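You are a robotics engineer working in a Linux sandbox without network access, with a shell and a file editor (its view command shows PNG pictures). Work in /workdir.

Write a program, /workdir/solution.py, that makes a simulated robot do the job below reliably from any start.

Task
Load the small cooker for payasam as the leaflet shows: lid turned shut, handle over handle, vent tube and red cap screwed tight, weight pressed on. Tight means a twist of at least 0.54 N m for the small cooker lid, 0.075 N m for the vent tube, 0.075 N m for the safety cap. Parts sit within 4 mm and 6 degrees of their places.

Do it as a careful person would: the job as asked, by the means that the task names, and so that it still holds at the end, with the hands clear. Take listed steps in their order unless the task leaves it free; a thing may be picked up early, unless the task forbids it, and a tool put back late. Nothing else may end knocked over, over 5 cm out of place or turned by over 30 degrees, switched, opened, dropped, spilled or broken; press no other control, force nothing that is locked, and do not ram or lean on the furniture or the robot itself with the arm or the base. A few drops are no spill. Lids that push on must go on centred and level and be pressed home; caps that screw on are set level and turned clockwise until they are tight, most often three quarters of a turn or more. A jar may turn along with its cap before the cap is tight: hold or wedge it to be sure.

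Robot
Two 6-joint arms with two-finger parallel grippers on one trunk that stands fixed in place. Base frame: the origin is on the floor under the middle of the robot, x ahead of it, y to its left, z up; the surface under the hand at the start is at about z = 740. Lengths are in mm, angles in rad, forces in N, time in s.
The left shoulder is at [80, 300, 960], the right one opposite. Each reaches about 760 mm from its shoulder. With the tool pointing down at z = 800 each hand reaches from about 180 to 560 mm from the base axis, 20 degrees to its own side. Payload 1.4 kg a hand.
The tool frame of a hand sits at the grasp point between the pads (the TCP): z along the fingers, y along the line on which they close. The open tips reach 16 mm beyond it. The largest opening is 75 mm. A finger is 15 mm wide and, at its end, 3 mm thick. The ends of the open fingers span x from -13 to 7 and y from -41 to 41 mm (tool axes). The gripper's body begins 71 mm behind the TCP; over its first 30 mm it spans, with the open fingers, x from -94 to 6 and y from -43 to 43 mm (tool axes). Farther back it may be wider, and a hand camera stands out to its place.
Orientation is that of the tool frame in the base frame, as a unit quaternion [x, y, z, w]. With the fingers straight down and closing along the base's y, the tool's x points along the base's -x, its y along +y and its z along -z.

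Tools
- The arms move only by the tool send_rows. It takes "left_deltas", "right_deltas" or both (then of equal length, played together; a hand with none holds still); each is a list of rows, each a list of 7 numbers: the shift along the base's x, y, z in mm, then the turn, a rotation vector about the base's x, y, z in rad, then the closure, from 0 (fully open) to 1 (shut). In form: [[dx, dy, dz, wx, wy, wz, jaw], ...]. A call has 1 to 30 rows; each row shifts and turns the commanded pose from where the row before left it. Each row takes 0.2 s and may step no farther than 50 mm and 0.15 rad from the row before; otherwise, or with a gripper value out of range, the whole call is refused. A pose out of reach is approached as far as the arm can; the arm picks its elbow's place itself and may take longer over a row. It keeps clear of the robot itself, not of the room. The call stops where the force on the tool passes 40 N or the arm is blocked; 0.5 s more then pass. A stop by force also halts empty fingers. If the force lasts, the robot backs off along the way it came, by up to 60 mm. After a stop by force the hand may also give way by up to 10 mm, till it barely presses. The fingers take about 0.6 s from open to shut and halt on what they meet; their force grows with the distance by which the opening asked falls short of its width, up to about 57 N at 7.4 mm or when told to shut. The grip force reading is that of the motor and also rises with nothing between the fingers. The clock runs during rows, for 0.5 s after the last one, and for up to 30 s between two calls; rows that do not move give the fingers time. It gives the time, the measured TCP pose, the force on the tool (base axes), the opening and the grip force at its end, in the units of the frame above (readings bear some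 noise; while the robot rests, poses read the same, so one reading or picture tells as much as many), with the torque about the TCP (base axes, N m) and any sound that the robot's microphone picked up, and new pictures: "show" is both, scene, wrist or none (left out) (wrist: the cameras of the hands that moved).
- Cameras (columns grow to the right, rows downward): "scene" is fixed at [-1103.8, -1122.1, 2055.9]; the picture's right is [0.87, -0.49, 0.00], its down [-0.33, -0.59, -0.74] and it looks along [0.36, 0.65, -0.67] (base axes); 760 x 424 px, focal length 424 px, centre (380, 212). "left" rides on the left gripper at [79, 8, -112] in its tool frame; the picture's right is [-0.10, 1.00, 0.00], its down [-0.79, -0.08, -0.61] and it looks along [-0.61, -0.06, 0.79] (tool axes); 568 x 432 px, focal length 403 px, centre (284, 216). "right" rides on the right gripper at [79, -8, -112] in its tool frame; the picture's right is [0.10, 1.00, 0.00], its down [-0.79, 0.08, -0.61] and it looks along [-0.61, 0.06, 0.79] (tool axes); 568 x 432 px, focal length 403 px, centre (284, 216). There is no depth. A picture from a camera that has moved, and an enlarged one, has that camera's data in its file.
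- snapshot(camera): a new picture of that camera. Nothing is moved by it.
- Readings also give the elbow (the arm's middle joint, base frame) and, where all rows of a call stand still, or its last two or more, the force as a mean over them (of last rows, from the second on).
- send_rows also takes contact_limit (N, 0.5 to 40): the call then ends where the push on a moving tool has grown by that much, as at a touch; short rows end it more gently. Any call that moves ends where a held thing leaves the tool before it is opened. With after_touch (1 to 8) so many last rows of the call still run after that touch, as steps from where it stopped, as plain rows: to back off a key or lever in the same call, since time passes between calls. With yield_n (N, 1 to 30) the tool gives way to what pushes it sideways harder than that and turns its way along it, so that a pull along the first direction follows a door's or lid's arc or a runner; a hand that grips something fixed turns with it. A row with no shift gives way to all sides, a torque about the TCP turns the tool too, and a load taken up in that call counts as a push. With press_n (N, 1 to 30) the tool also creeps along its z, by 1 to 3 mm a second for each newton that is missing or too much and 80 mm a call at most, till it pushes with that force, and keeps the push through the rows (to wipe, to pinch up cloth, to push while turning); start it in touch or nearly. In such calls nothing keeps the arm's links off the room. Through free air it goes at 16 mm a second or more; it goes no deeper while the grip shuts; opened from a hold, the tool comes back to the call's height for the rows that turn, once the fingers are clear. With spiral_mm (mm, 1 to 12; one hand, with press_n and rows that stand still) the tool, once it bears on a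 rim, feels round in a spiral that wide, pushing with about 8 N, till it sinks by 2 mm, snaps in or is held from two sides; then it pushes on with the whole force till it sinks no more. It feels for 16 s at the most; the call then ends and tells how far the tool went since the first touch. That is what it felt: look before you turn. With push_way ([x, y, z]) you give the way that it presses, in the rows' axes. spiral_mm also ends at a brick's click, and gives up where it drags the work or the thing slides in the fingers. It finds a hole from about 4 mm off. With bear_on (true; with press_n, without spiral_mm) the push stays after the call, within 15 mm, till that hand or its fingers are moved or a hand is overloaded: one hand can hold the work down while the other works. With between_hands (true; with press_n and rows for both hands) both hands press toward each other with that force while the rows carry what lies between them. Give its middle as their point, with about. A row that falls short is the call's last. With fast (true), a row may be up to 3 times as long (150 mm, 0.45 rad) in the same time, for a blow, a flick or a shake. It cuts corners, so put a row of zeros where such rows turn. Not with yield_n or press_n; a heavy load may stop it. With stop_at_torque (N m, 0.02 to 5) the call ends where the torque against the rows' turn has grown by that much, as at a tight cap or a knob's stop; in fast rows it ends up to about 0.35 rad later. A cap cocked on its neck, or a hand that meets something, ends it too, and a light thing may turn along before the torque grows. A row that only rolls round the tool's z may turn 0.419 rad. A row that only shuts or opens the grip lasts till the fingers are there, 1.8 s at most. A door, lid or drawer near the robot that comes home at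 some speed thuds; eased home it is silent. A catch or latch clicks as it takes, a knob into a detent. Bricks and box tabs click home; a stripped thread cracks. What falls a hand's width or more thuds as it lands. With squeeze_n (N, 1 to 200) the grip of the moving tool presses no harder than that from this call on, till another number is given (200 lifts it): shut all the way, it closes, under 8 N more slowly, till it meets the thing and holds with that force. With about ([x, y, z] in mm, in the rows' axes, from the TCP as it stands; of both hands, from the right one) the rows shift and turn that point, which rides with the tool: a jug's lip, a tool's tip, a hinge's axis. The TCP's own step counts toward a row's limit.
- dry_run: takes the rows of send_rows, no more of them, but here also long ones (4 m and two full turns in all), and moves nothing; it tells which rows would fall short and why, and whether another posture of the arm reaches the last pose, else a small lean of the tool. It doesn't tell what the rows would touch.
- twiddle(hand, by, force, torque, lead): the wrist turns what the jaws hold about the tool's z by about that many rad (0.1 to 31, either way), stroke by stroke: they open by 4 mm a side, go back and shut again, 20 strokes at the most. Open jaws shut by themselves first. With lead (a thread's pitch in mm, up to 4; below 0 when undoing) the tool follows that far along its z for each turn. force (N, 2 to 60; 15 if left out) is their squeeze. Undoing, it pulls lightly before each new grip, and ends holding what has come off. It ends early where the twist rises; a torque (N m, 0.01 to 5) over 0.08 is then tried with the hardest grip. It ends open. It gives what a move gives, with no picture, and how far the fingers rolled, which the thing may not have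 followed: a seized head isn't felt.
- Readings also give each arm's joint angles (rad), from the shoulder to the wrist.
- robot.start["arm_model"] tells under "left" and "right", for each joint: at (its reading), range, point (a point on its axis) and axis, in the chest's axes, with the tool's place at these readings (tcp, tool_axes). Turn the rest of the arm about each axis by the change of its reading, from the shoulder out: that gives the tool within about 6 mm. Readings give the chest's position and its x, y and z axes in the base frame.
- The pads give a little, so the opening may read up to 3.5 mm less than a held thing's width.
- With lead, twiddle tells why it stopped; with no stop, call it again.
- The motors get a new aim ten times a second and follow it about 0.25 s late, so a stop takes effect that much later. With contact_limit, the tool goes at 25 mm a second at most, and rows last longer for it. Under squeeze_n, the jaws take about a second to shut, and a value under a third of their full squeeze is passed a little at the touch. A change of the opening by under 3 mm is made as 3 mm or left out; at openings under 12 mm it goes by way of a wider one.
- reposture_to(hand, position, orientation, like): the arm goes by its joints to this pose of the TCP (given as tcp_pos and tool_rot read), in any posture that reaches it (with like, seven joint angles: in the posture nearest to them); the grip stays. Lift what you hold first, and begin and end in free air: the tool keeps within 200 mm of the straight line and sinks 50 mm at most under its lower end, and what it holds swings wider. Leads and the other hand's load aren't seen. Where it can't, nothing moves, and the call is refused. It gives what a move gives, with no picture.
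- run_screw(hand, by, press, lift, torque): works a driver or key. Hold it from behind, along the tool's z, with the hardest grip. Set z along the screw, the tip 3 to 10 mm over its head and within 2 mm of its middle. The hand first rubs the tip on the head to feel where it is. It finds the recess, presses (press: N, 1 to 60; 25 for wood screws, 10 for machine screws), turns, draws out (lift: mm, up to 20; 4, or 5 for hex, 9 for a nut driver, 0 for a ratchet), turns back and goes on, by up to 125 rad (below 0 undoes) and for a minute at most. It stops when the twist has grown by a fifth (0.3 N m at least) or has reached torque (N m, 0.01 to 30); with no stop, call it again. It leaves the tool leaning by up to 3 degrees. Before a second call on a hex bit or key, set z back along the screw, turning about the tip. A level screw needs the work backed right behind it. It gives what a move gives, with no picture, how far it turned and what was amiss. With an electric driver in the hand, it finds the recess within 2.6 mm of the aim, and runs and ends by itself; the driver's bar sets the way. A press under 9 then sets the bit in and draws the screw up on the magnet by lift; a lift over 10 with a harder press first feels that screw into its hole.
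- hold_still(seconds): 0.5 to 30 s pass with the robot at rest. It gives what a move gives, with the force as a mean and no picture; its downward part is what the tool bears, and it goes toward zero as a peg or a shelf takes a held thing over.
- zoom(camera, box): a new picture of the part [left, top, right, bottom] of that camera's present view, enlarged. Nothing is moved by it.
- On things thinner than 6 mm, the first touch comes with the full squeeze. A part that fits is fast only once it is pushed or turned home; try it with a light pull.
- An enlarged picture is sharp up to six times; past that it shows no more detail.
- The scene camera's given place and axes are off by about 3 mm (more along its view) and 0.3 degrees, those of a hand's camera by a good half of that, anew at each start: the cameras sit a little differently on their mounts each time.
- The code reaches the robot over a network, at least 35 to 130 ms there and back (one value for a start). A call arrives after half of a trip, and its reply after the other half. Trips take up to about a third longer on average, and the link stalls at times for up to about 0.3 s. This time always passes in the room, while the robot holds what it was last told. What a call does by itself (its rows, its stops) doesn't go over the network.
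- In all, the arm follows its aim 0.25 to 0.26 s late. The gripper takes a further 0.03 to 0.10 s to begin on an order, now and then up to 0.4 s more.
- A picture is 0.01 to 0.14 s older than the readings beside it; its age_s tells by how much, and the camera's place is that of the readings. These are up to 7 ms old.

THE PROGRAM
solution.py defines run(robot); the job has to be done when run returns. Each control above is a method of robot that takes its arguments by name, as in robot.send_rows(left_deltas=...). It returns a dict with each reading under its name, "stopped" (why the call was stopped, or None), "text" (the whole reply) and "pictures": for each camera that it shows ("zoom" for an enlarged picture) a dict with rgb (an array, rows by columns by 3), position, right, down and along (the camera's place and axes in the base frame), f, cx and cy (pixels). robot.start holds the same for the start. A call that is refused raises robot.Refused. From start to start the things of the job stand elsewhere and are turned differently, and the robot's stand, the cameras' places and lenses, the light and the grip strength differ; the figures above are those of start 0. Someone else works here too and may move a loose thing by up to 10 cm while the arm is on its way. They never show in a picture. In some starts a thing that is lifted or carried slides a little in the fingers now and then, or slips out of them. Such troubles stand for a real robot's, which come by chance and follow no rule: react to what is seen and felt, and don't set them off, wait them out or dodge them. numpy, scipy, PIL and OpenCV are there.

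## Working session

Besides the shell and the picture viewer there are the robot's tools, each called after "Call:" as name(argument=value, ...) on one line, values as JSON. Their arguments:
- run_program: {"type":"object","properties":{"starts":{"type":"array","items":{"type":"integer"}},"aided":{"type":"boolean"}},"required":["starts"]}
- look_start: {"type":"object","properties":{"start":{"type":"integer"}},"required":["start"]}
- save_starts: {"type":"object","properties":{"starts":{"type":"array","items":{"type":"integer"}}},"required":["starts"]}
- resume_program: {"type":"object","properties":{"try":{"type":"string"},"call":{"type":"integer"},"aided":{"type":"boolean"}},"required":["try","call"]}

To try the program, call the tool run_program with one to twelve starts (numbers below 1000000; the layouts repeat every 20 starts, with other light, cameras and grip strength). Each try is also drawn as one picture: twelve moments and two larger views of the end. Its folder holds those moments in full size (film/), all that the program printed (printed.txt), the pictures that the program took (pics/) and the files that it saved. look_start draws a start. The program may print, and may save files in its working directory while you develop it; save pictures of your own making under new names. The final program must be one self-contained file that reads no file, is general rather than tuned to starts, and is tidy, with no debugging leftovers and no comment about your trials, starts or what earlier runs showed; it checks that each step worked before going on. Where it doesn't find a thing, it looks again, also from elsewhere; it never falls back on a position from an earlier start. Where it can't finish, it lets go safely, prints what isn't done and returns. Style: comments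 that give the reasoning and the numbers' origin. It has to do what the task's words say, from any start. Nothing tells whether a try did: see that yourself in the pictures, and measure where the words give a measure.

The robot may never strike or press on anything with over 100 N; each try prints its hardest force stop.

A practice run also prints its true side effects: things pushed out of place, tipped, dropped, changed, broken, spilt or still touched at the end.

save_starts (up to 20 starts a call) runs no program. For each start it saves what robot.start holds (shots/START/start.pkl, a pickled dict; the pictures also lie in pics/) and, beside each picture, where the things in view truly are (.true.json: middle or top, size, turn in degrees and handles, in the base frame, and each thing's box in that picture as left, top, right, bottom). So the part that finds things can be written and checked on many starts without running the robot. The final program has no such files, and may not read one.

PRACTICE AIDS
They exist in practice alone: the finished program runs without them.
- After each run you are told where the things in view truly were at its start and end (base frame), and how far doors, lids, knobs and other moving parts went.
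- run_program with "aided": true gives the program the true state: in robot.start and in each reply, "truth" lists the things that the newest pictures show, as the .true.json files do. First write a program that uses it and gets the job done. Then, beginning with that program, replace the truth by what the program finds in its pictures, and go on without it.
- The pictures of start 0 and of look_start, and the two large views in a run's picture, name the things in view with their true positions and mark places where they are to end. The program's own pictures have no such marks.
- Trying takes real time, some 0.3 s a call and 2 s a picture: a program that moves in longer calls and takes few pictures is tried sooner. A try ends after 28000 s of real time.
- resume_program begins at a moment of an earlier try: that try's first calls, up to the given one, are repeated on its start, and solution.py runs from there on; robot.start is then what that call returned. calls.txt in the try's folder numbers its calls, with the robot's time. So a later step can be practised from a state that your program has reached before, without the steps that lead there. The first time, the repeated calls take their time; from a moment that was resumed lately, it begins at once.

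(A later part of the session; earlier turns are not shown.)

View /workdir/pics/a.png

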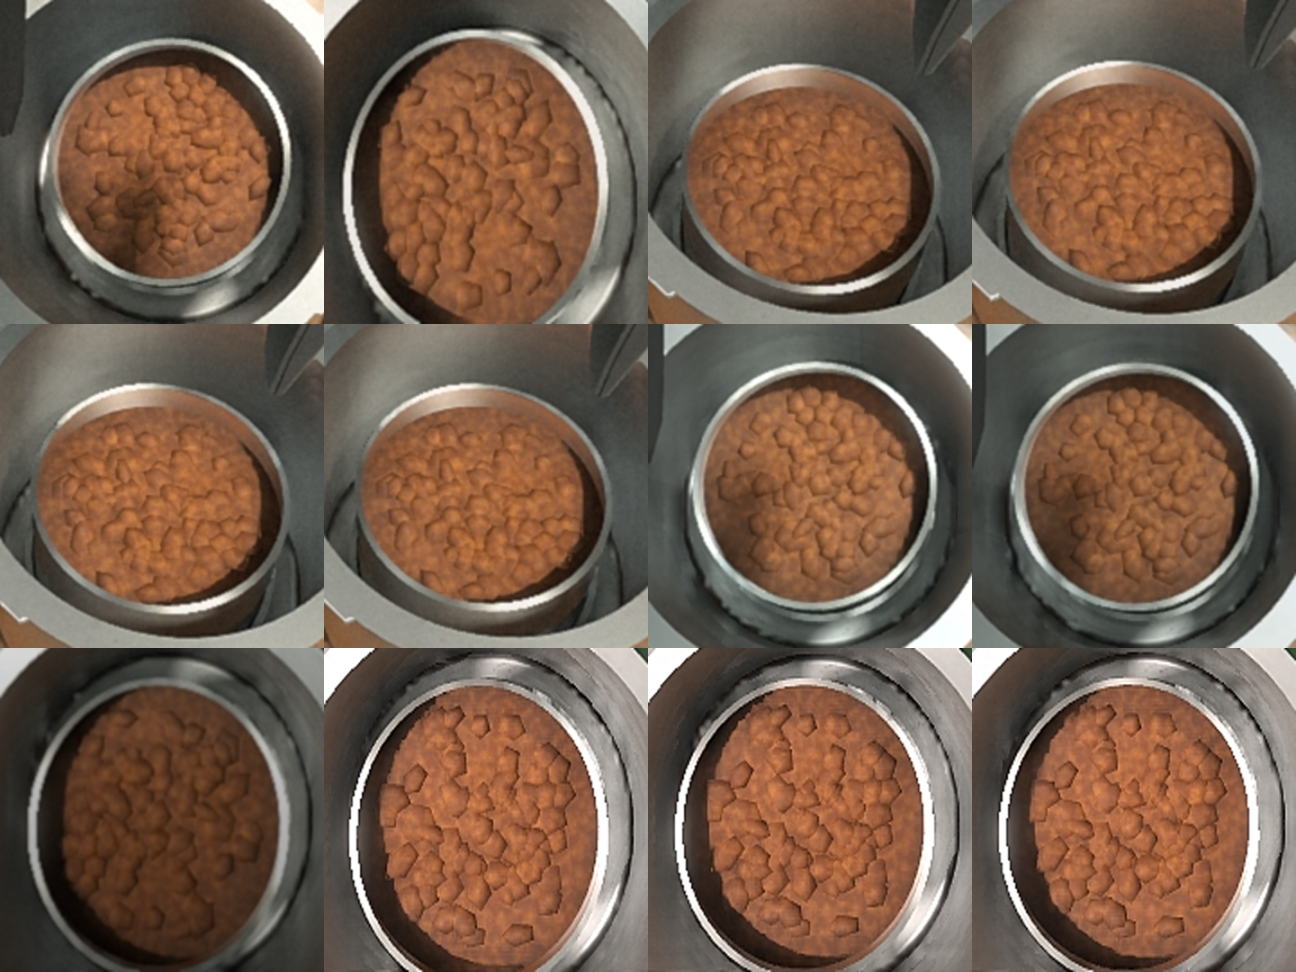

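```bash
cd /workdir && ls && wc -l src/*.py && cat src/80_steps.py
```

```text
__pycache__
exp
last.sh
mk.sh
pics
runs
shots
solution.py
src
start0
tab.py
tools
   132 src/10_geom.py
   215 src/20_arm.py
   254 src/30_vision.py
   106 src/40_calib.py
   191 src/45_space.py
   149 src/50_parts.py
   239 src/55_finding.py
   257 src/60_table.py
   358 src/70_handling.py
   568 src/80_steps.py
    33 src/90_run.py
  2502 total


# ---------------------------------------------------------------- the job

class Layer:
    """How a round part goes into or onto the cooker.

    seat is the height of its underside there, over the cooker's, and within how far off its axis it may
    be left. push is where the fingertips slide it: how far ahead of its axis, and how high.
    The gripper's body fits into the pot only if the hand leans inward, and the part with it, by lean
    degrees. wall is where it is pinched: radius, top, depth and thickness. From there its far side
    droops by up to droop mm. Let go, it drifts toward that side by drift mm times its slope.
    """

    def __init__(self, seat, within, push, lean=0, wall=None, droop=0, drift=0):
        self.seat, self.within, self.push, self.lean, self.wall, self.drift = seat, within, push, lean, wall, drift
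        self.rise = max(30, COOKER_RIM + 15 + droop - seat)

    def grasps(self, tilts):
        if self.wall:
            return pinches(*self.wall, tilts)
        return [Grasp(tilted(tilt, (0, 0, 20), 7), 19.0, cost=tilt / 200) for tilt in tilts]  # by the knob


PAN_WALL = (53.3, 36, 10.5, 3)
LAYERS = {"grid": Layer(4, 2.2, (0, 11), 13, (58.5, 18, 7.5, 3), 15, 5),
          "dal pan": Layer(16, 2.0, (51.2, 30), 9, PAN_WALL, 5, 9),
          "jaggery pan": Layer(47, 2.7, (51.2, 30), 3, PAN_WALL, 5),
          "pan cover": Layer(76.5, 2.9, (-10, 17)),
          "gasket": Layer(GASKET_SEAT, 2.7, (70, 2), 0, (77.5, 10.5, 5.5, 13), 20)}
LID_SEAT = 112.0
CAUGHT = 20 * DEG       # the lid turns that far before its stud slips in the fingers
SPANNED = 18 * DEG      # handles that far apart fit between the open fingers with 4 mm to spare on each side
HANDLE_WAY = 140 * DEG  # the cooker's handle points between the arms, where the left one can bring the lid


class Post:
    """What a small part goes onto: its place x along the lid, and the heights over the boss there of its tip
    and of the part's seat. beneath are the edges (radius, height) that still show under the part.
    waist is where the part is held when it lies.
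    """

    def __init__(self, x, tip, seat, beneath, waist):
        self.x, self.tip, self.seat, self.beneath, self.waist = x, tip, seat, beneath, waist


POSTS = {"vent tube": Post(0, 9, 0, [(10.4, 0), (10.4, -2)], 9), "red cap": Post(OUTER_STUD, 9, 0, [(10.4, 0)], 8),
         "weight": Post(0, 32, 18, [(10, 13), (10, 0), (10.4, -2)], 14)}


def stroke(way):
    """The angle of a stroke along poses 5 degrees apart; the wrist rolls by little more than 200 degrees."""
    return np.clip(5 * len(way) - 5, 5, 200) * DEG


def strain(places):
    """How far the arms have to stretch to a cooker at the places. The right one needs more in hand, for the screws."""
    return np.maximum(norm((places - SHOULDER["left"])[..., :2]) - 100, norm((places - SHOULDER["right"])[..., :2]))


class Job:
    """The steps of the job. Each can be begun again after trouble, and returns only when it sees its work done."""

    def __init__(self, robot):
        self.rig = Rig(robot)
        self.table = Table(self.rig)
        self.handler = Handler(self.table)
        self.cooker, *self.layers, self.lid, self.vent, self.cap, self.weight = self.table.parts

    # ------------------------------------------------------------ the cooker's place

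    def station(self):
        """The best place that the cooker can slide to between the trays."""
        table, cooker = self.table, self.cooker
        places = cooker.place + np.stack(grid_of(np.arange(-250, 101, 5.0), np.arange(-150, 151, 5.0), 0), 1)
        way = cooker.place + (places - cooker.place) * np.linspace(0.2, 1, 5)[:, None, None]
        others = table.things(cooker, *table.loaded, *table.furniture)
        room = np.min([table.off_trays(way)] + [distance(thing.solids, thing.T, way + UP * 10) - 10 for thing in others], (0, 1))
        # The pot's radius is 78 mm. It stays wholly on the table, its handle clear of the robot.
        free = (room > min(88, table.off_trays(cooker.place))) & (inside(table.top, places) > 80) & (places[:, 0] > 335)
        places = np.vstack([places[free], cooker.place])
        return places[(strain(places) + 0.15 * norm(places - cooker.place)).argmin()]

    def draw_near(self):
        """Slides the cooker by its handle to where both arms can work on it, and gives a view of it there."""
        table, handler, cooker = self.table, self.handler, self.cooker
        for _ in range(4):
            view = table.locate(cooker)
            goal = pose(Rz(HANDLE_WAY), self.station())
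            turned_well = self.lid in table.loaded or abs(wrap(cooker.yaw - HANDLE_WAY)) < 15 * DEG
            if turned_well and strain(cooker.place) < max(410, strain(goal[:3, 3]) + 30) and cooker.place[0] > 310:
                return view
            way = line(pose(Rz(cooker.yaw), cooker.place), goal, 8.0, 0.04)
            others = table.things(cooker, *table.loaded)

            def ends(hand, grasp):
                """As far along the way as this hand and grasp get."""
                count = int(np.cumprod(merit(hand, (way @ grasp.G)[:, None], others, 5, opening=grasp.opening) > -np.inf).sum())
                return way[max(count, 1) - 1][None], 3 * (1 - count / len(way)) if count else np.inf

            plan = handler.plan(cooker, handle_grasps((115, 140, 165), 102 if self.lid in table.loaded else 92), ends, riders=table.loaded)
            if plan is None:
                raise Trouble("no hand can take the cooker's handle")
            end = plan.place @ inv(plan.grasp.G)
            handler.reach_for(plan)
            start = pose(Rz(cooker.yaw), cooker.place)
            stopped = plan.hand.follow(line(start, end, 8.0, 0.04) @ inv(start) @ plan.hand.tool)
            table.put(cooker, plan.hand.tool @ inv(plan.pick) @ start)
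            table.put(cooker, pose(Rz(cooker.yaw), [*cooker.place[:2], TABLE]))
            plan.hand.open_to(plan.grasp.opening)
            handler.rise(plan.hand)
            if stopped:
                raise Trouble("the cooker would not slide")
        raise Trouble("the cooker does not come to a good place")

    # ------------------------------------------------------------ grid, pans, cover and gasket

    def aim(self, part):
        """Where a layer's underside belongs. It nests in the layer below, so it goes halfway to that one's axis."""
        aim = self.cooker.place + UP * LAYERS[part.name].seat
        index = self.layers.index(part)
        return aim + (0.5 * (self.layers[index - 1].place - aim) * [1, 1, 0] if 0 < index < 4 else 0)

    def put_in(self, part):
        """Takes a layer from the table to its seat."""
        handler, layer = self.handler, LAYERS[part.name]

        def seats(hand, grasp):
            side = np.sign(grasp.G[1, 3])
            return pose(p=self.aim(part)) @ SPIN @ turned(at(), [side * layer.lean * DEG, 0, 0], np.array([0, -side * 50.0, 0])), 0.0

        plan = handler.plan(part, layer.grasps((0, 10, 15, 20, 25, 30)), seats, layer.rise, need=-1)
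        if plan is None:
            return handler.bring_closer(part, layer.grasps((0, 15, 30, 38, 45)))
        hand = plan.hand
        handler.fetch(plan)
        handler.peek(hand, raised(plan.place, layer.rise))
        # The part droops from the pinch. It is let go as its low edge touches, and then falls flat.
        hanging = plan.place @ inv(plan.G)
        slope = hanging[:3, 2] * [1, 1, 0]
        lands = hanging[:3, 3] + layer.drift * slope - UP * (part.radius - 6) * norm(slope)
        goal = shifted(plan.place, self.aim(part) - lands)
        handler.carry(hand, raised(goal, layer.rise))
        hand.settle(raised(goal, layer.rise), 1.0, 2)
        handler.set_down(goal)
        part.T = pose(p=self.aim(part))
        handler.rise(hand, layer.rise + 10)

    def inspect(self, part, view):
        """Notes a layer's pose in a view into the cooker, and tells whether it is there at all."""
        guess = pose(p=self.cooker.place + UP * LAYERS[part.name].seat)
        top = UP * part.circles[0][1]
        near, far = (fit_part(part, view, guess, shifts, turns, apply(guess, top), hidden_by([self.cooker]))
                     for shifts, turns in (((4, 4, 2), (2, 2, 0)), ((14, 14, 6), (6, 6, 0))))
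        # Glare can widen a pan's rim till only one of its edges fits. The food's colour vouches for it then.
        for found, least in (near, FOUND), (far, 0.5), (near, 0.27 if part.face in ("yellow", "brown") else FOUND):
            if borne_out(found, least) and looks_like(part, view, apply(found.T, top)):
                part.T = found.T
                return True
        return False

    def sits_right(self, part, grace):
        """Whether a layer is on its seat. One that rides on the rim below is 5 mm higher there, and over 2.3 mm aside."""
        layer, index = LAYERS[part.name], self.layers.index(part)
        off = part.place - self.cooker.place - UP * layer.seat
        nested = not 0 < index < 4 or norm((part.place - self.layers[index - 1].place)[:2]) < 2.5 + grace
        level = angle_between(part.T[:3, 2], UP) < 2.5 * DEG
        return nested and level and off[2] < 4.5 + grace and norm(off[:2]) < min(3.4, layer.within + grace)

    def nudge(self, part, way, lag):
        """Slides a layer along way with the shut fingers. The soft arm has to aim farther by lag.

        They push at its rim from the inside. They don't get to the grid's rim, so they press on its plate and drag it.
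        """
        table, handler, layer = self.table, self.handler, LAYERS[part.name]
        (radius, height), dragged = layer.push, part.face == "holed"
        poses, costs = fingertips(unit(way))
        poses = shifted(poses, self.aim(part) + radius * unit(way) + UP * height)
        run_up, things, options = 0 if dragged else 8 * unit(way), table.things(part), []
        for hand in self.rig.hands:
            for off in (0, 15, 30) if dragged else (0,):
                ends = shifted(poses, poses[:, :3, 0] * [off, off, 0])
                cost = costs + off / 100 - merit(hand, ends[:, None], things, -1, 8, opening=0)
                options.append((*best_descent(hand, shifted(ends, -way - run_up), layer.rise, things, 0, -1, costs=cost), hand))
        (start, good, hand), was = max(options, key=lambda option: option[1]), self.cooker.place
        if good == -np.inf:
            raise Trouble(f"the {part.name} sits off its place and no hand can get at it")
        table.park(self.rig.other(hand))
        hand.open_to(0)
        if dragged:  # down there the camera does not see the grid, and the gripper has little room
            handler.peek(hand, raised(start, layer.rise))
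            start = shifted(start, self.cooker.place - was)
        table.go(hand, raised(start, layer.rise))
        hand.settle(raised(start, layer.rise), 1.0, 2)
        if not dragged:
            hand.move(raised(start, 22), 10, contact_limit=18)
            found = fit_part(part, hand.look(), part.T, (3, 3, 2), (0, 0, 0), part.middle, hidden_by([self.cooker]))
            if not borne_out(found, 0.27):
                raise Trouble(f"the {part.name} is not where it was")
            start = shifted(start, (found.place - part.place) * [1, 1, 0])
        if lower(hand, start) > 6:
            raise Trouble(f"the fingers don't get down to the {part.name}")
        hand.slide(run_up + way + lag * unit(way), **(dict(press_n=3, push_way=[0, 0, -1]) if dragged else {}))
        handler.rise(hand, layer.rise + 10)

    def load(self, part):
        """Gets a layer into its place. The longer that takes, the nearer to the task's 4 mm it is let be."""
        lag, way = 4.0 if part.face == "holed" else 1.5, np.zeros(3)
        self.table.unload(part)
        for count in range(9):
            if not self.inspect(part, self.draw_near()):
                self.table.locate(part)
                self.put_in(part)
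            elif self.sits_right(part, 0.3 * max(count - 1, 0)):
                part.T = pose(p=[*part.place[:2], TABLE + LAYERS[part.name].seat])
                return self.table.loaded.append(part)
            else:
                way, before = (self.aim(part) - part.place) * [1, 1, 0], way
                lag = np.clip(lag + way @ unit(before), 0, 10)  # by as much as the last nudge fell short
                self.nudge(part, way, lag)
        raise Trouble(f"the {part.name} does not come to sit right")

    # ------------------------------------------------------------ the lid

    def lid_seat(self, turn):
        return pose(Rz(self.cooker.yaw + turn), self.cooker.place + UP * LID_SEAT)

    def see_lid(self):
        """Finds the lid, and notes how it is turned if it lies on the cooker. Tells whether it is seated there."""
        table, cooker, lid = self.table, self.cooker, self.lid

        def on_cooker(view):
            found = fit_turned(lid.shape, view, lid.T, (5, 5, 4), (3, 3, 3), lid.middle)
            return borne_out(found, handle=True) and found.place[2] > TABLE + LID_SEAT - 6 and found

        view = lid in table.loaded and table.look_over(lid)
        table.unload(lid)
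        found = (view and on_cooker(view)) or on_cooker(table.locate(lid))
        if not found:
            return False
        tilt = angle_between(found.T[:3, 2], UP) / DEG
        seated = tilt < 2.0 and found.place[2] < TABLE + LID_SEAT + 4.5
        # Its skirt centres a seated lid on the cooker. One that rides on the rim has to go toward its high side,
        # the farther the more it leans: 4 degrees go with 3 to 8 mm, 10 with 18.
        axis = found.place - (0 if seated else max(2.5, 2.2 * tilt - 5) * unit(found.T[:3, 2] * [1, 1, 0]))
        table.put(cooker, pose(Rz(cooker.yaw), [*axis[:2], TABLE]))
        table.loaded.append(lid)
        lid.T = self.lid_seat(bearing(found.T[:3, 0]) - cooker.yaw) if seated else found.T
        return seated

    @property
    def apart(self):
        """How far the lid has yet to turn."""
        return wrap(self.lid.yaw - self.cooker.yaw)

    def see_handles(self, hand):
        """Notes how lid and cooker are turned, as a hand over their handles sees it."""
        view, cooker, lid = hand.look(), self.cooker, self.lid
        if not self.table.measure(lid, view):
            raise Trouble("the cooker is not where it was")
        shape, hidden, on_top = lambda eye: handle_outline(eye, 84, 85, 100), hidden_by([lid]), lid.T

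        def score(T):
            points, tangents = seen_edges(shape, view, T, hidden)
            return view.closeness(points, tangents, 0.8).sum() if len(points) else 0

        guess = max(pose(Rz(lid.yaw + np.arange(-42, 12, 0.7) * DEG), cooker.place), key=score)
< truncated lines 294-316 >
...e.loaded:
            table.park(self.rig.other(hand))
            handler.peek(hand, raised(plan.place, 40))
        handler.fetch(plan)
        goal = self.lid_seat(ARROW) @ plan.G
        handler.carry(hand, raised(goal, 30))
        hand.settle(raised(goal, 30), 1.0, 2)
        if lower(hand, raised(goal, -2.5)) > 15:
            raise Trouble("the lid met something on its way down")
        way = np.array([turned(hand.tool, -UP * angle, self.cooker.place) for angle in np.linspace(0, CAUGHT, 9)])
        hand.follow(hand.within_reach(way), stop_at_torque=0.45)
        handler.check_grip()
        handler.release(self.lid_seat(bearing((hand.tool @ inv(plan.G))[:3, 0]) - self.cooker.yaw))
        table.loaded.append(lid)
        handler.rise(hand)

    def put_lid_aside(self):
        self.handler.bring_closer(self.lid, stud_grasps(), HANDLE_WAY + ARROW)

    def over_handles(self, plan, height):
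        if plan is None:
            raise Trouble("no hand can reach the handles")
        self.table.park(self.rig.other(plan.hand))
        plan.hand.open_to(FULL_OPENING)
        self.table.go(plan.hand, raised(plan.pick, height))
        self.see_handles(plan.hand)
        return plan.hand

    def swing_lid(self, turn):
        """Pushes the lid's handle round till it is that far from shut, unless the cooker turns along.

        Loose fingers can't tilt the lid, as a grip could.
        """
        lid = self.lid
        plan = self.handler.plan(lid, handle_grasps((140, 160), 13), lambda hand, grasp: (self.lid_seat(turn)[None], 0.0))
        hand = self.over_handles(plan, HOVER)
        hand.open_to(plan.grasp.opening)
        if lower(hand, lid.T @ plan.grasp.G) > 4:
            raise Trouble("the fingers don't get round the lid's handle")
        hand.open_to(34)
        hand.follow(line(lid.T, self.lid_seat(turn), turn=0.025) @ plan.grasp.G)
        lid.T = self.lid_seat(turn)
        hand.open_to(FULL_OPENING)
        self.handler.rise(hand)
        self.see_handles(hand)

    def tighten_lid(self):
        """Squeezes the two handles into line, and then the lid against its stop. Gives the fingers' opening there.

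        For the second squeeze the fingers lean by 12 degrees, so that one bears on the lid's handle alone and
        the other on the cooker's. 8 N at 112 mm from the axis is a twist of 0.9 N m, well over what is asked.
        """
        table, cooker, lid, hinge = self.table, self.cooker, self.lid, UP * 107
        grasps = [Grasp(pose(Rz(turn), hinge + [x, 0, 0]) @ tilted(tilt, (0, 0, 0), 20), 30, 45, cost=(x + abs(tilt) / 3) / 30)
                  for x, turn, tilt in zip(*grid_of((112, 118, 125, 135), (0, np.pi), (-30, -15, 0, 15, 30, 40)))]
        leaning = turned(at(), [12 * DEG, 0, 0], hinge)
        both = Part("handles", cooker.solids, cooker.shape, cooker.circles)
        both.T = pose(Rz(cooker.yaw + self.apart / 2), cooker.place)
        plan = self.handler.plan(both, grasps, lambda hand, grasp: ((both.T @ leaning)[None], 0.0), 60, riders=[cooker, *table.loaded])
        hand = self.over_handles(plan, 65)
        if self.apart > SPANNED + 2 * DEG:
            return np.inf
        between = pose(Rz(cooker.yaw + self.apart / 2), cooker.place)
        if lower(hand, between @ plan.grasp.G) > 5:
            raise Trouble("the fingers don't get round both handles")
        in_line = hand.grip(16)
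        hand.open_to(54)
        hand.move(between @ leaning @ plan.grasp.G, 5)
        hand.settle(between @ leaning @ plan.grasp.G, 1.0, 2)
        at_stop = hand.grip(8)
        hand.open_to(FULL_OPENING)
        hand.move(between @ plan.grasp.G, 5)
        table.put(cooker, between)
        lid.T = self.lid_seat(0)
        self.handler.rise(hand, 65)
        self.see_handles(hand)
        return at_stop if in_line < 34 else np.inf

    def close_lid(self):
        # The handles are 30 mm wide. Slanted across both they measure about 37 mm, or under 34 if the lid slides on.
        least = 34.0
        for count in range(14):
            if not self.see_lid():
                shifted_in_vain = self.lid in self.table.loaded and count % 4 == 3
                self.put_lid_aside() if shifted_in_vain else self.put_lid_on()
            elif self.apart > SPANNED:
                self.swing_lid(ARROW - CAUGHT - 4 * DEG)
            elif (opening := self.tighten_lid()) < least:
                self.swing_lid(ARROW + 3 * DEG)
                if self.apart > SPANNED:  # it had not caught, and is set on anew
                    self.put_lid_on()
                else:                     # it is tight enough to drag the cooker along
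                    least = 0
            elif opening < 41 and abs(self.apart) < 4 * DEG:
                return
        raise Trouble("the lid does not turn shut")

    # ------------------------------------------------------------ vent tube, cap and weight

    def seat(self, part):
        post = POSTS[part.name]
        return apply(self.lid.T, [post.x, 0, BOSS_TOP + post.seat])

    def sweep(self, hand, part, grasp):
        """The longest run of tool poses, 5 degrees apart and clockwise, that hold a part on its post with a grasp."""
        seat = self.seat(part)
        poses = pose(Rz(bearing(seat - SHOULDER[hand.side]) - np.arange(-130, 131, 5) * DEG), seat) @ grasp.G
        good = (hand.margin(raised(poses, 5)) > 0.07) & (clearance(hand, poses, self.table.things(part), 38) > -1.5)
        run = max((k[good[k]] for k in np.split(np.arange(len(good)), np.nonzero(~good)[0])), key=len)
        # It has to begin where the hand can come down from above.
        return poses[run[np.cumsum(hand.margin(raised(poses[run], HOVER)) > 0.04) > 0]]

    def post_shape(self, part):
        """The shape of what a part goes onto, with its origin on the boss."""
        return self.vent.shape if part is self.weight else STUD

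    def on_post(self, part, view):
        """How far over its seat a small part sits on its post, or None if it is not there. Notes its place.

        That height is read off the edges that show beneath the part, which takes a view from aslant.
        """
        post, seat = POSTS[part.name], self.seat(part)
        close = view.hand.zoom(seat + UP * (part.height - post.seat) / 2, 36)
        found = fit(part.shape, [close], pose(p=seat + UP * 2), (2.5, 2.5, 3), (3, 3, 0), grain=0.25)
        bare = fit(self.post_shape(part), [close], pose(p=seat - UP * post.seat), (2.5, 2.5, 2), grain=0.25)
        if not (is_red(close, found) if part.face == "red" else borne_out(found, max(0.3, bare.support))):
            return None
        self.table.put(self.lid, shifted(self.lid.T, (found.place - seat) * [0.7, 0.7, 0]))
        part.T = pose(p=self.seat(part))
        edges = np.concatenate([ring(radius, z - post.seat, 1.0) for radius, z in post.beneath])
        edges = edges[edges[:, 0, :2] @ unit((close.eye - seat)[:2]) > 4]
        seated, _ = best_of(edges, raised(found.T, -np.arange(0, post.tip / 2, 0.25)[:, None]), [close], 0.1)
        return found.place[2] - seated[2, 3]

    def slip_on(self, part):
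        """Takes an upright part and slips it over its post. Gives the plan by which it is still held, or None."""
        table, handler, post = self.table, self.handler, POSTS[part.name]

        def starts(hand, grasp):
            """A screw is set on with the wrist wound back. The tool is tilted only where it would not reach otherwise."""
            poses = self.sweep(hand, part, grasp)
            to_go = np.arange(len(poses), 0, -1) * 5 * DEG
            if len(poses) < 12:
                return at()[None], np.inf
            return poses @ inv(grasp.G), 0.0 if part is self.weight else 0.3 * np.maximum(220 * DEG - to_go, 0)

        plan = handler.plan(part, top_grasps(part), starts, need=-2)
        if plan is None:
            return handler.bring_closer(part, top_grasps(part, (0, 15, 30, 42), spare=10))
        hand, hover = plan.hand, UP * (post.tip - post.seat + 2.5 * part.radius)  # from there the post's tip shows
        yaw = (plan.place @ inv(plan.grasp.G))[:3, :3]
        handler.fetch(plan)
        handler.carry(hand, shifted(plan.place, hover))
        for phase in range(4):
            hand.settle(pose(yaw, self.seat(part) + hover) @ plan.grasp.G, 1.0, 2)
            if not table.measure(self.lid, hand.look()):
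                raise Trouble("the cooker is not where it was")
            close = hand.zoom(self.seat(part) + 0.75 * hover, 32)
            handler.regard(close)
            foot = self.seat(part) - UP * post.seat
            found = fit(self.post_shape(part), [close], pose(p=foot), (2, 2, 0.3), hidden=hidden_by([part]), grain=0.25)
            if borne_out(found, 0.3):  # where glare hides the post, the lid's outline has to do
                foot = found.place
            over = pose(swing(part.T[:3, 2], UP) @ part.T[:3, :3], foot + UP * (post.tip + 2)) @ plan.G
            # The hole leaves 1 mm of play and lets the part sink 5 mm; failing that, it is sought round about.
            for offset in (np.zeros(3), *(1.5 * heading(np.arange(3) * 2.1 + phase))):
                lower(hand, shifted(over, offset))
                hand.settle(shifted(over, offset), 0.6, 3)
                hand.sink(7)
                if hand.tool[2, 3] < over[2, 3] - 4.6:
                    handler.check_grip()
                    return plan
                hand.sink(-10)
        raise Trouble(f"the {part.name} does not find its place")

    def bring(self, part):
        """Gets a small part from wherever it lies onto its post. Gives the plan by which it is still held."""
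        for _ in range(6):
            self.table.locate(part)
            if part.T[2, 2] < 0.9:
                self.handler.stand_up(part, POSTS[part.name].waist)
                continue
            plan = self.slip_on(part)
            if plan:
                return plan
        raise Trouble(f"the {part.name} can't be brought to its place")

    def twist(self, hand, part, angle):
        """Turns the hand clockwise about the part's post, lets go and rolls back."""
        start, count = hand.tool, int(angle / (8 * DEG)) + 1
        way = [turned(start, -UP * angle * k / count, self.seat(part)) for k in range(1, count + 1)]
        hand.follow([*way, way[-1]], stop_at_torque=0.45)
        torque = hand.read("ft_torque")[2]
        hand.open_to(2 * part.radius + 18)
        done = int(norm(gap(start, hand.tool)[1]) / angle * count) if angle < np.pi else count
        hand.follow([*way[:done][::-2], start, start])
        return torque

    def reach_round(self, part):
        """Puts the open fingers round a part that is on its post. Gives the hand and its grasp."""
        table = self.table
        options = [(hand, grasp) for hand in self.rig.hands for grasp in top_grasps(part)]
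        hand, grasp = max(options, key=lambda option: len(self.sweep(option[0], part, option[1])) - 30 * option[1].cost)
        if len(self.sweep(hand, part, grasp)) < 12:
            raise Trouble(f"no hand can reach the {part.name}")
        table.park(self.rig.other(hand))
        hand.open_to(2 * part.radius + 18)
        table.go(hand, raised(self.sweep(hand, part, grasp)[0], HOVER))
        if not table.measure(self.lid, hand.look()) or lower(hand, raised(self.sweep(hand, part, grasp)[0], 3)) > 4:
            raise Trouble(f"the fingers don't get round the {part.name}")
        return hand, grasp

    def start_thread(self, part):
        """Brings a part to its stud and gives it a first stroke, pressing lightly. Gives the hand and its grasp."""
        plan = self.bring(part)
        hand, way = plan.hand, self.sweep(plan.hand, part, plan.grasp)
        self.handler.held = self.table.carried = None
        part.T = pose(p=self.seat(part))
        hand.sink(2)
        self.twist(hand, part, stroke(way[np.abs(way - hand.tool)[:, :3, :3].sum((1, 2)).argmin():]))
        hand.sink(-2)
        return hand, plan.grasp

    def wind(self, part, hand, grasp):
        """Screws a part down till it sinks no more, and ends with a short stroke in a hard grip.

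        A stroke takes it down by 0.7 mm. Held with 8 N, it slips in the fingers once it is on its seat.
        Gives by how much the last stroke's twist passed that of the others, which shows the wrist's own friction.
        """
        before, twists = np.inf, []
        for count in range(16):
            height = self.on_post(part, hand.look())
            if height is None:
                raise Trouble(f"the {part.name} is no longer on its stud")
            down, before = before - 0.4 < height < 1.5, height
            way = raised(self.sweep(hand, part, grasp), min(height, 4))
            hand.settle(way[0], 0.8, 3)
            if abs(hand.grip(200 if down else 8 if count < 8 else 12) - 2 * part.radius) > 4:
                raise Trouble(f"the fingers did not close on the {part.name} as they should")
            if height > 3.5:  # the thread has not caught yet
                hand.sink(2)
            twists.append(self.twist(hand, part, 40 * DEG if down else stroke(way)))
            if down:
                self.table.put(self.lid, turned(self.lid.T, -UP * 12 * DEG, part.place))
                self.handler.rise(hand, 60)
                return twists[-1] - np.mean(twists[:-1])
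        raise Trouble(f"the {part.name} does not screw down")

    def screw_on(self, part):
        """Screws the vent tube or the cap on.

        It is tight when the twist has grown by 0.12 N m, well over what is asked, or has turned the whole cooker along.
        """
        for _ in range(4):
            there = self.on_post(part, self.draw_near()) is not None
            yaw = self.lid.yaw
            twist = self.wind(part, *(self.reach_round(part) if there else self.start_thread(part)))
            if self.on_post(part, self.table.locate(self.lid)) is not None and (twist > 0.12 or wrap(yaw - self.lid.yaw) > 6 * DEG):
                self.table.loaded.append(part)
                return
        raise Trouble(f"the {part.name} does not get tight")

    def press_on(self, part):
        """Presses the weight onto the vent tube. Such a fit takes up to 25 N."""
        for _ in range(3):
            there = self.on_post(part, self.draw_near()) is not None
            hand = self.reach_round(part)[0] if there else self.bring(part).hand
            self.handler.held = self.table.carried = None
            part.T = pose(p=self.seat(part))
            hand.grip()
            hand.send(hand.rest(15), press_n=28, push_way=[0, 0, -1])
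            hand.sink(-4)
            hand.open_to(2 * part.radius + 18)
            height = self.on_post(part, hand.look())
            self.handler.rise(hand, 60)
            if height is not None and height < 1.5:
                self.table.loaded.append(part)
                return
        raise Trouble("the weight does not go home")
```

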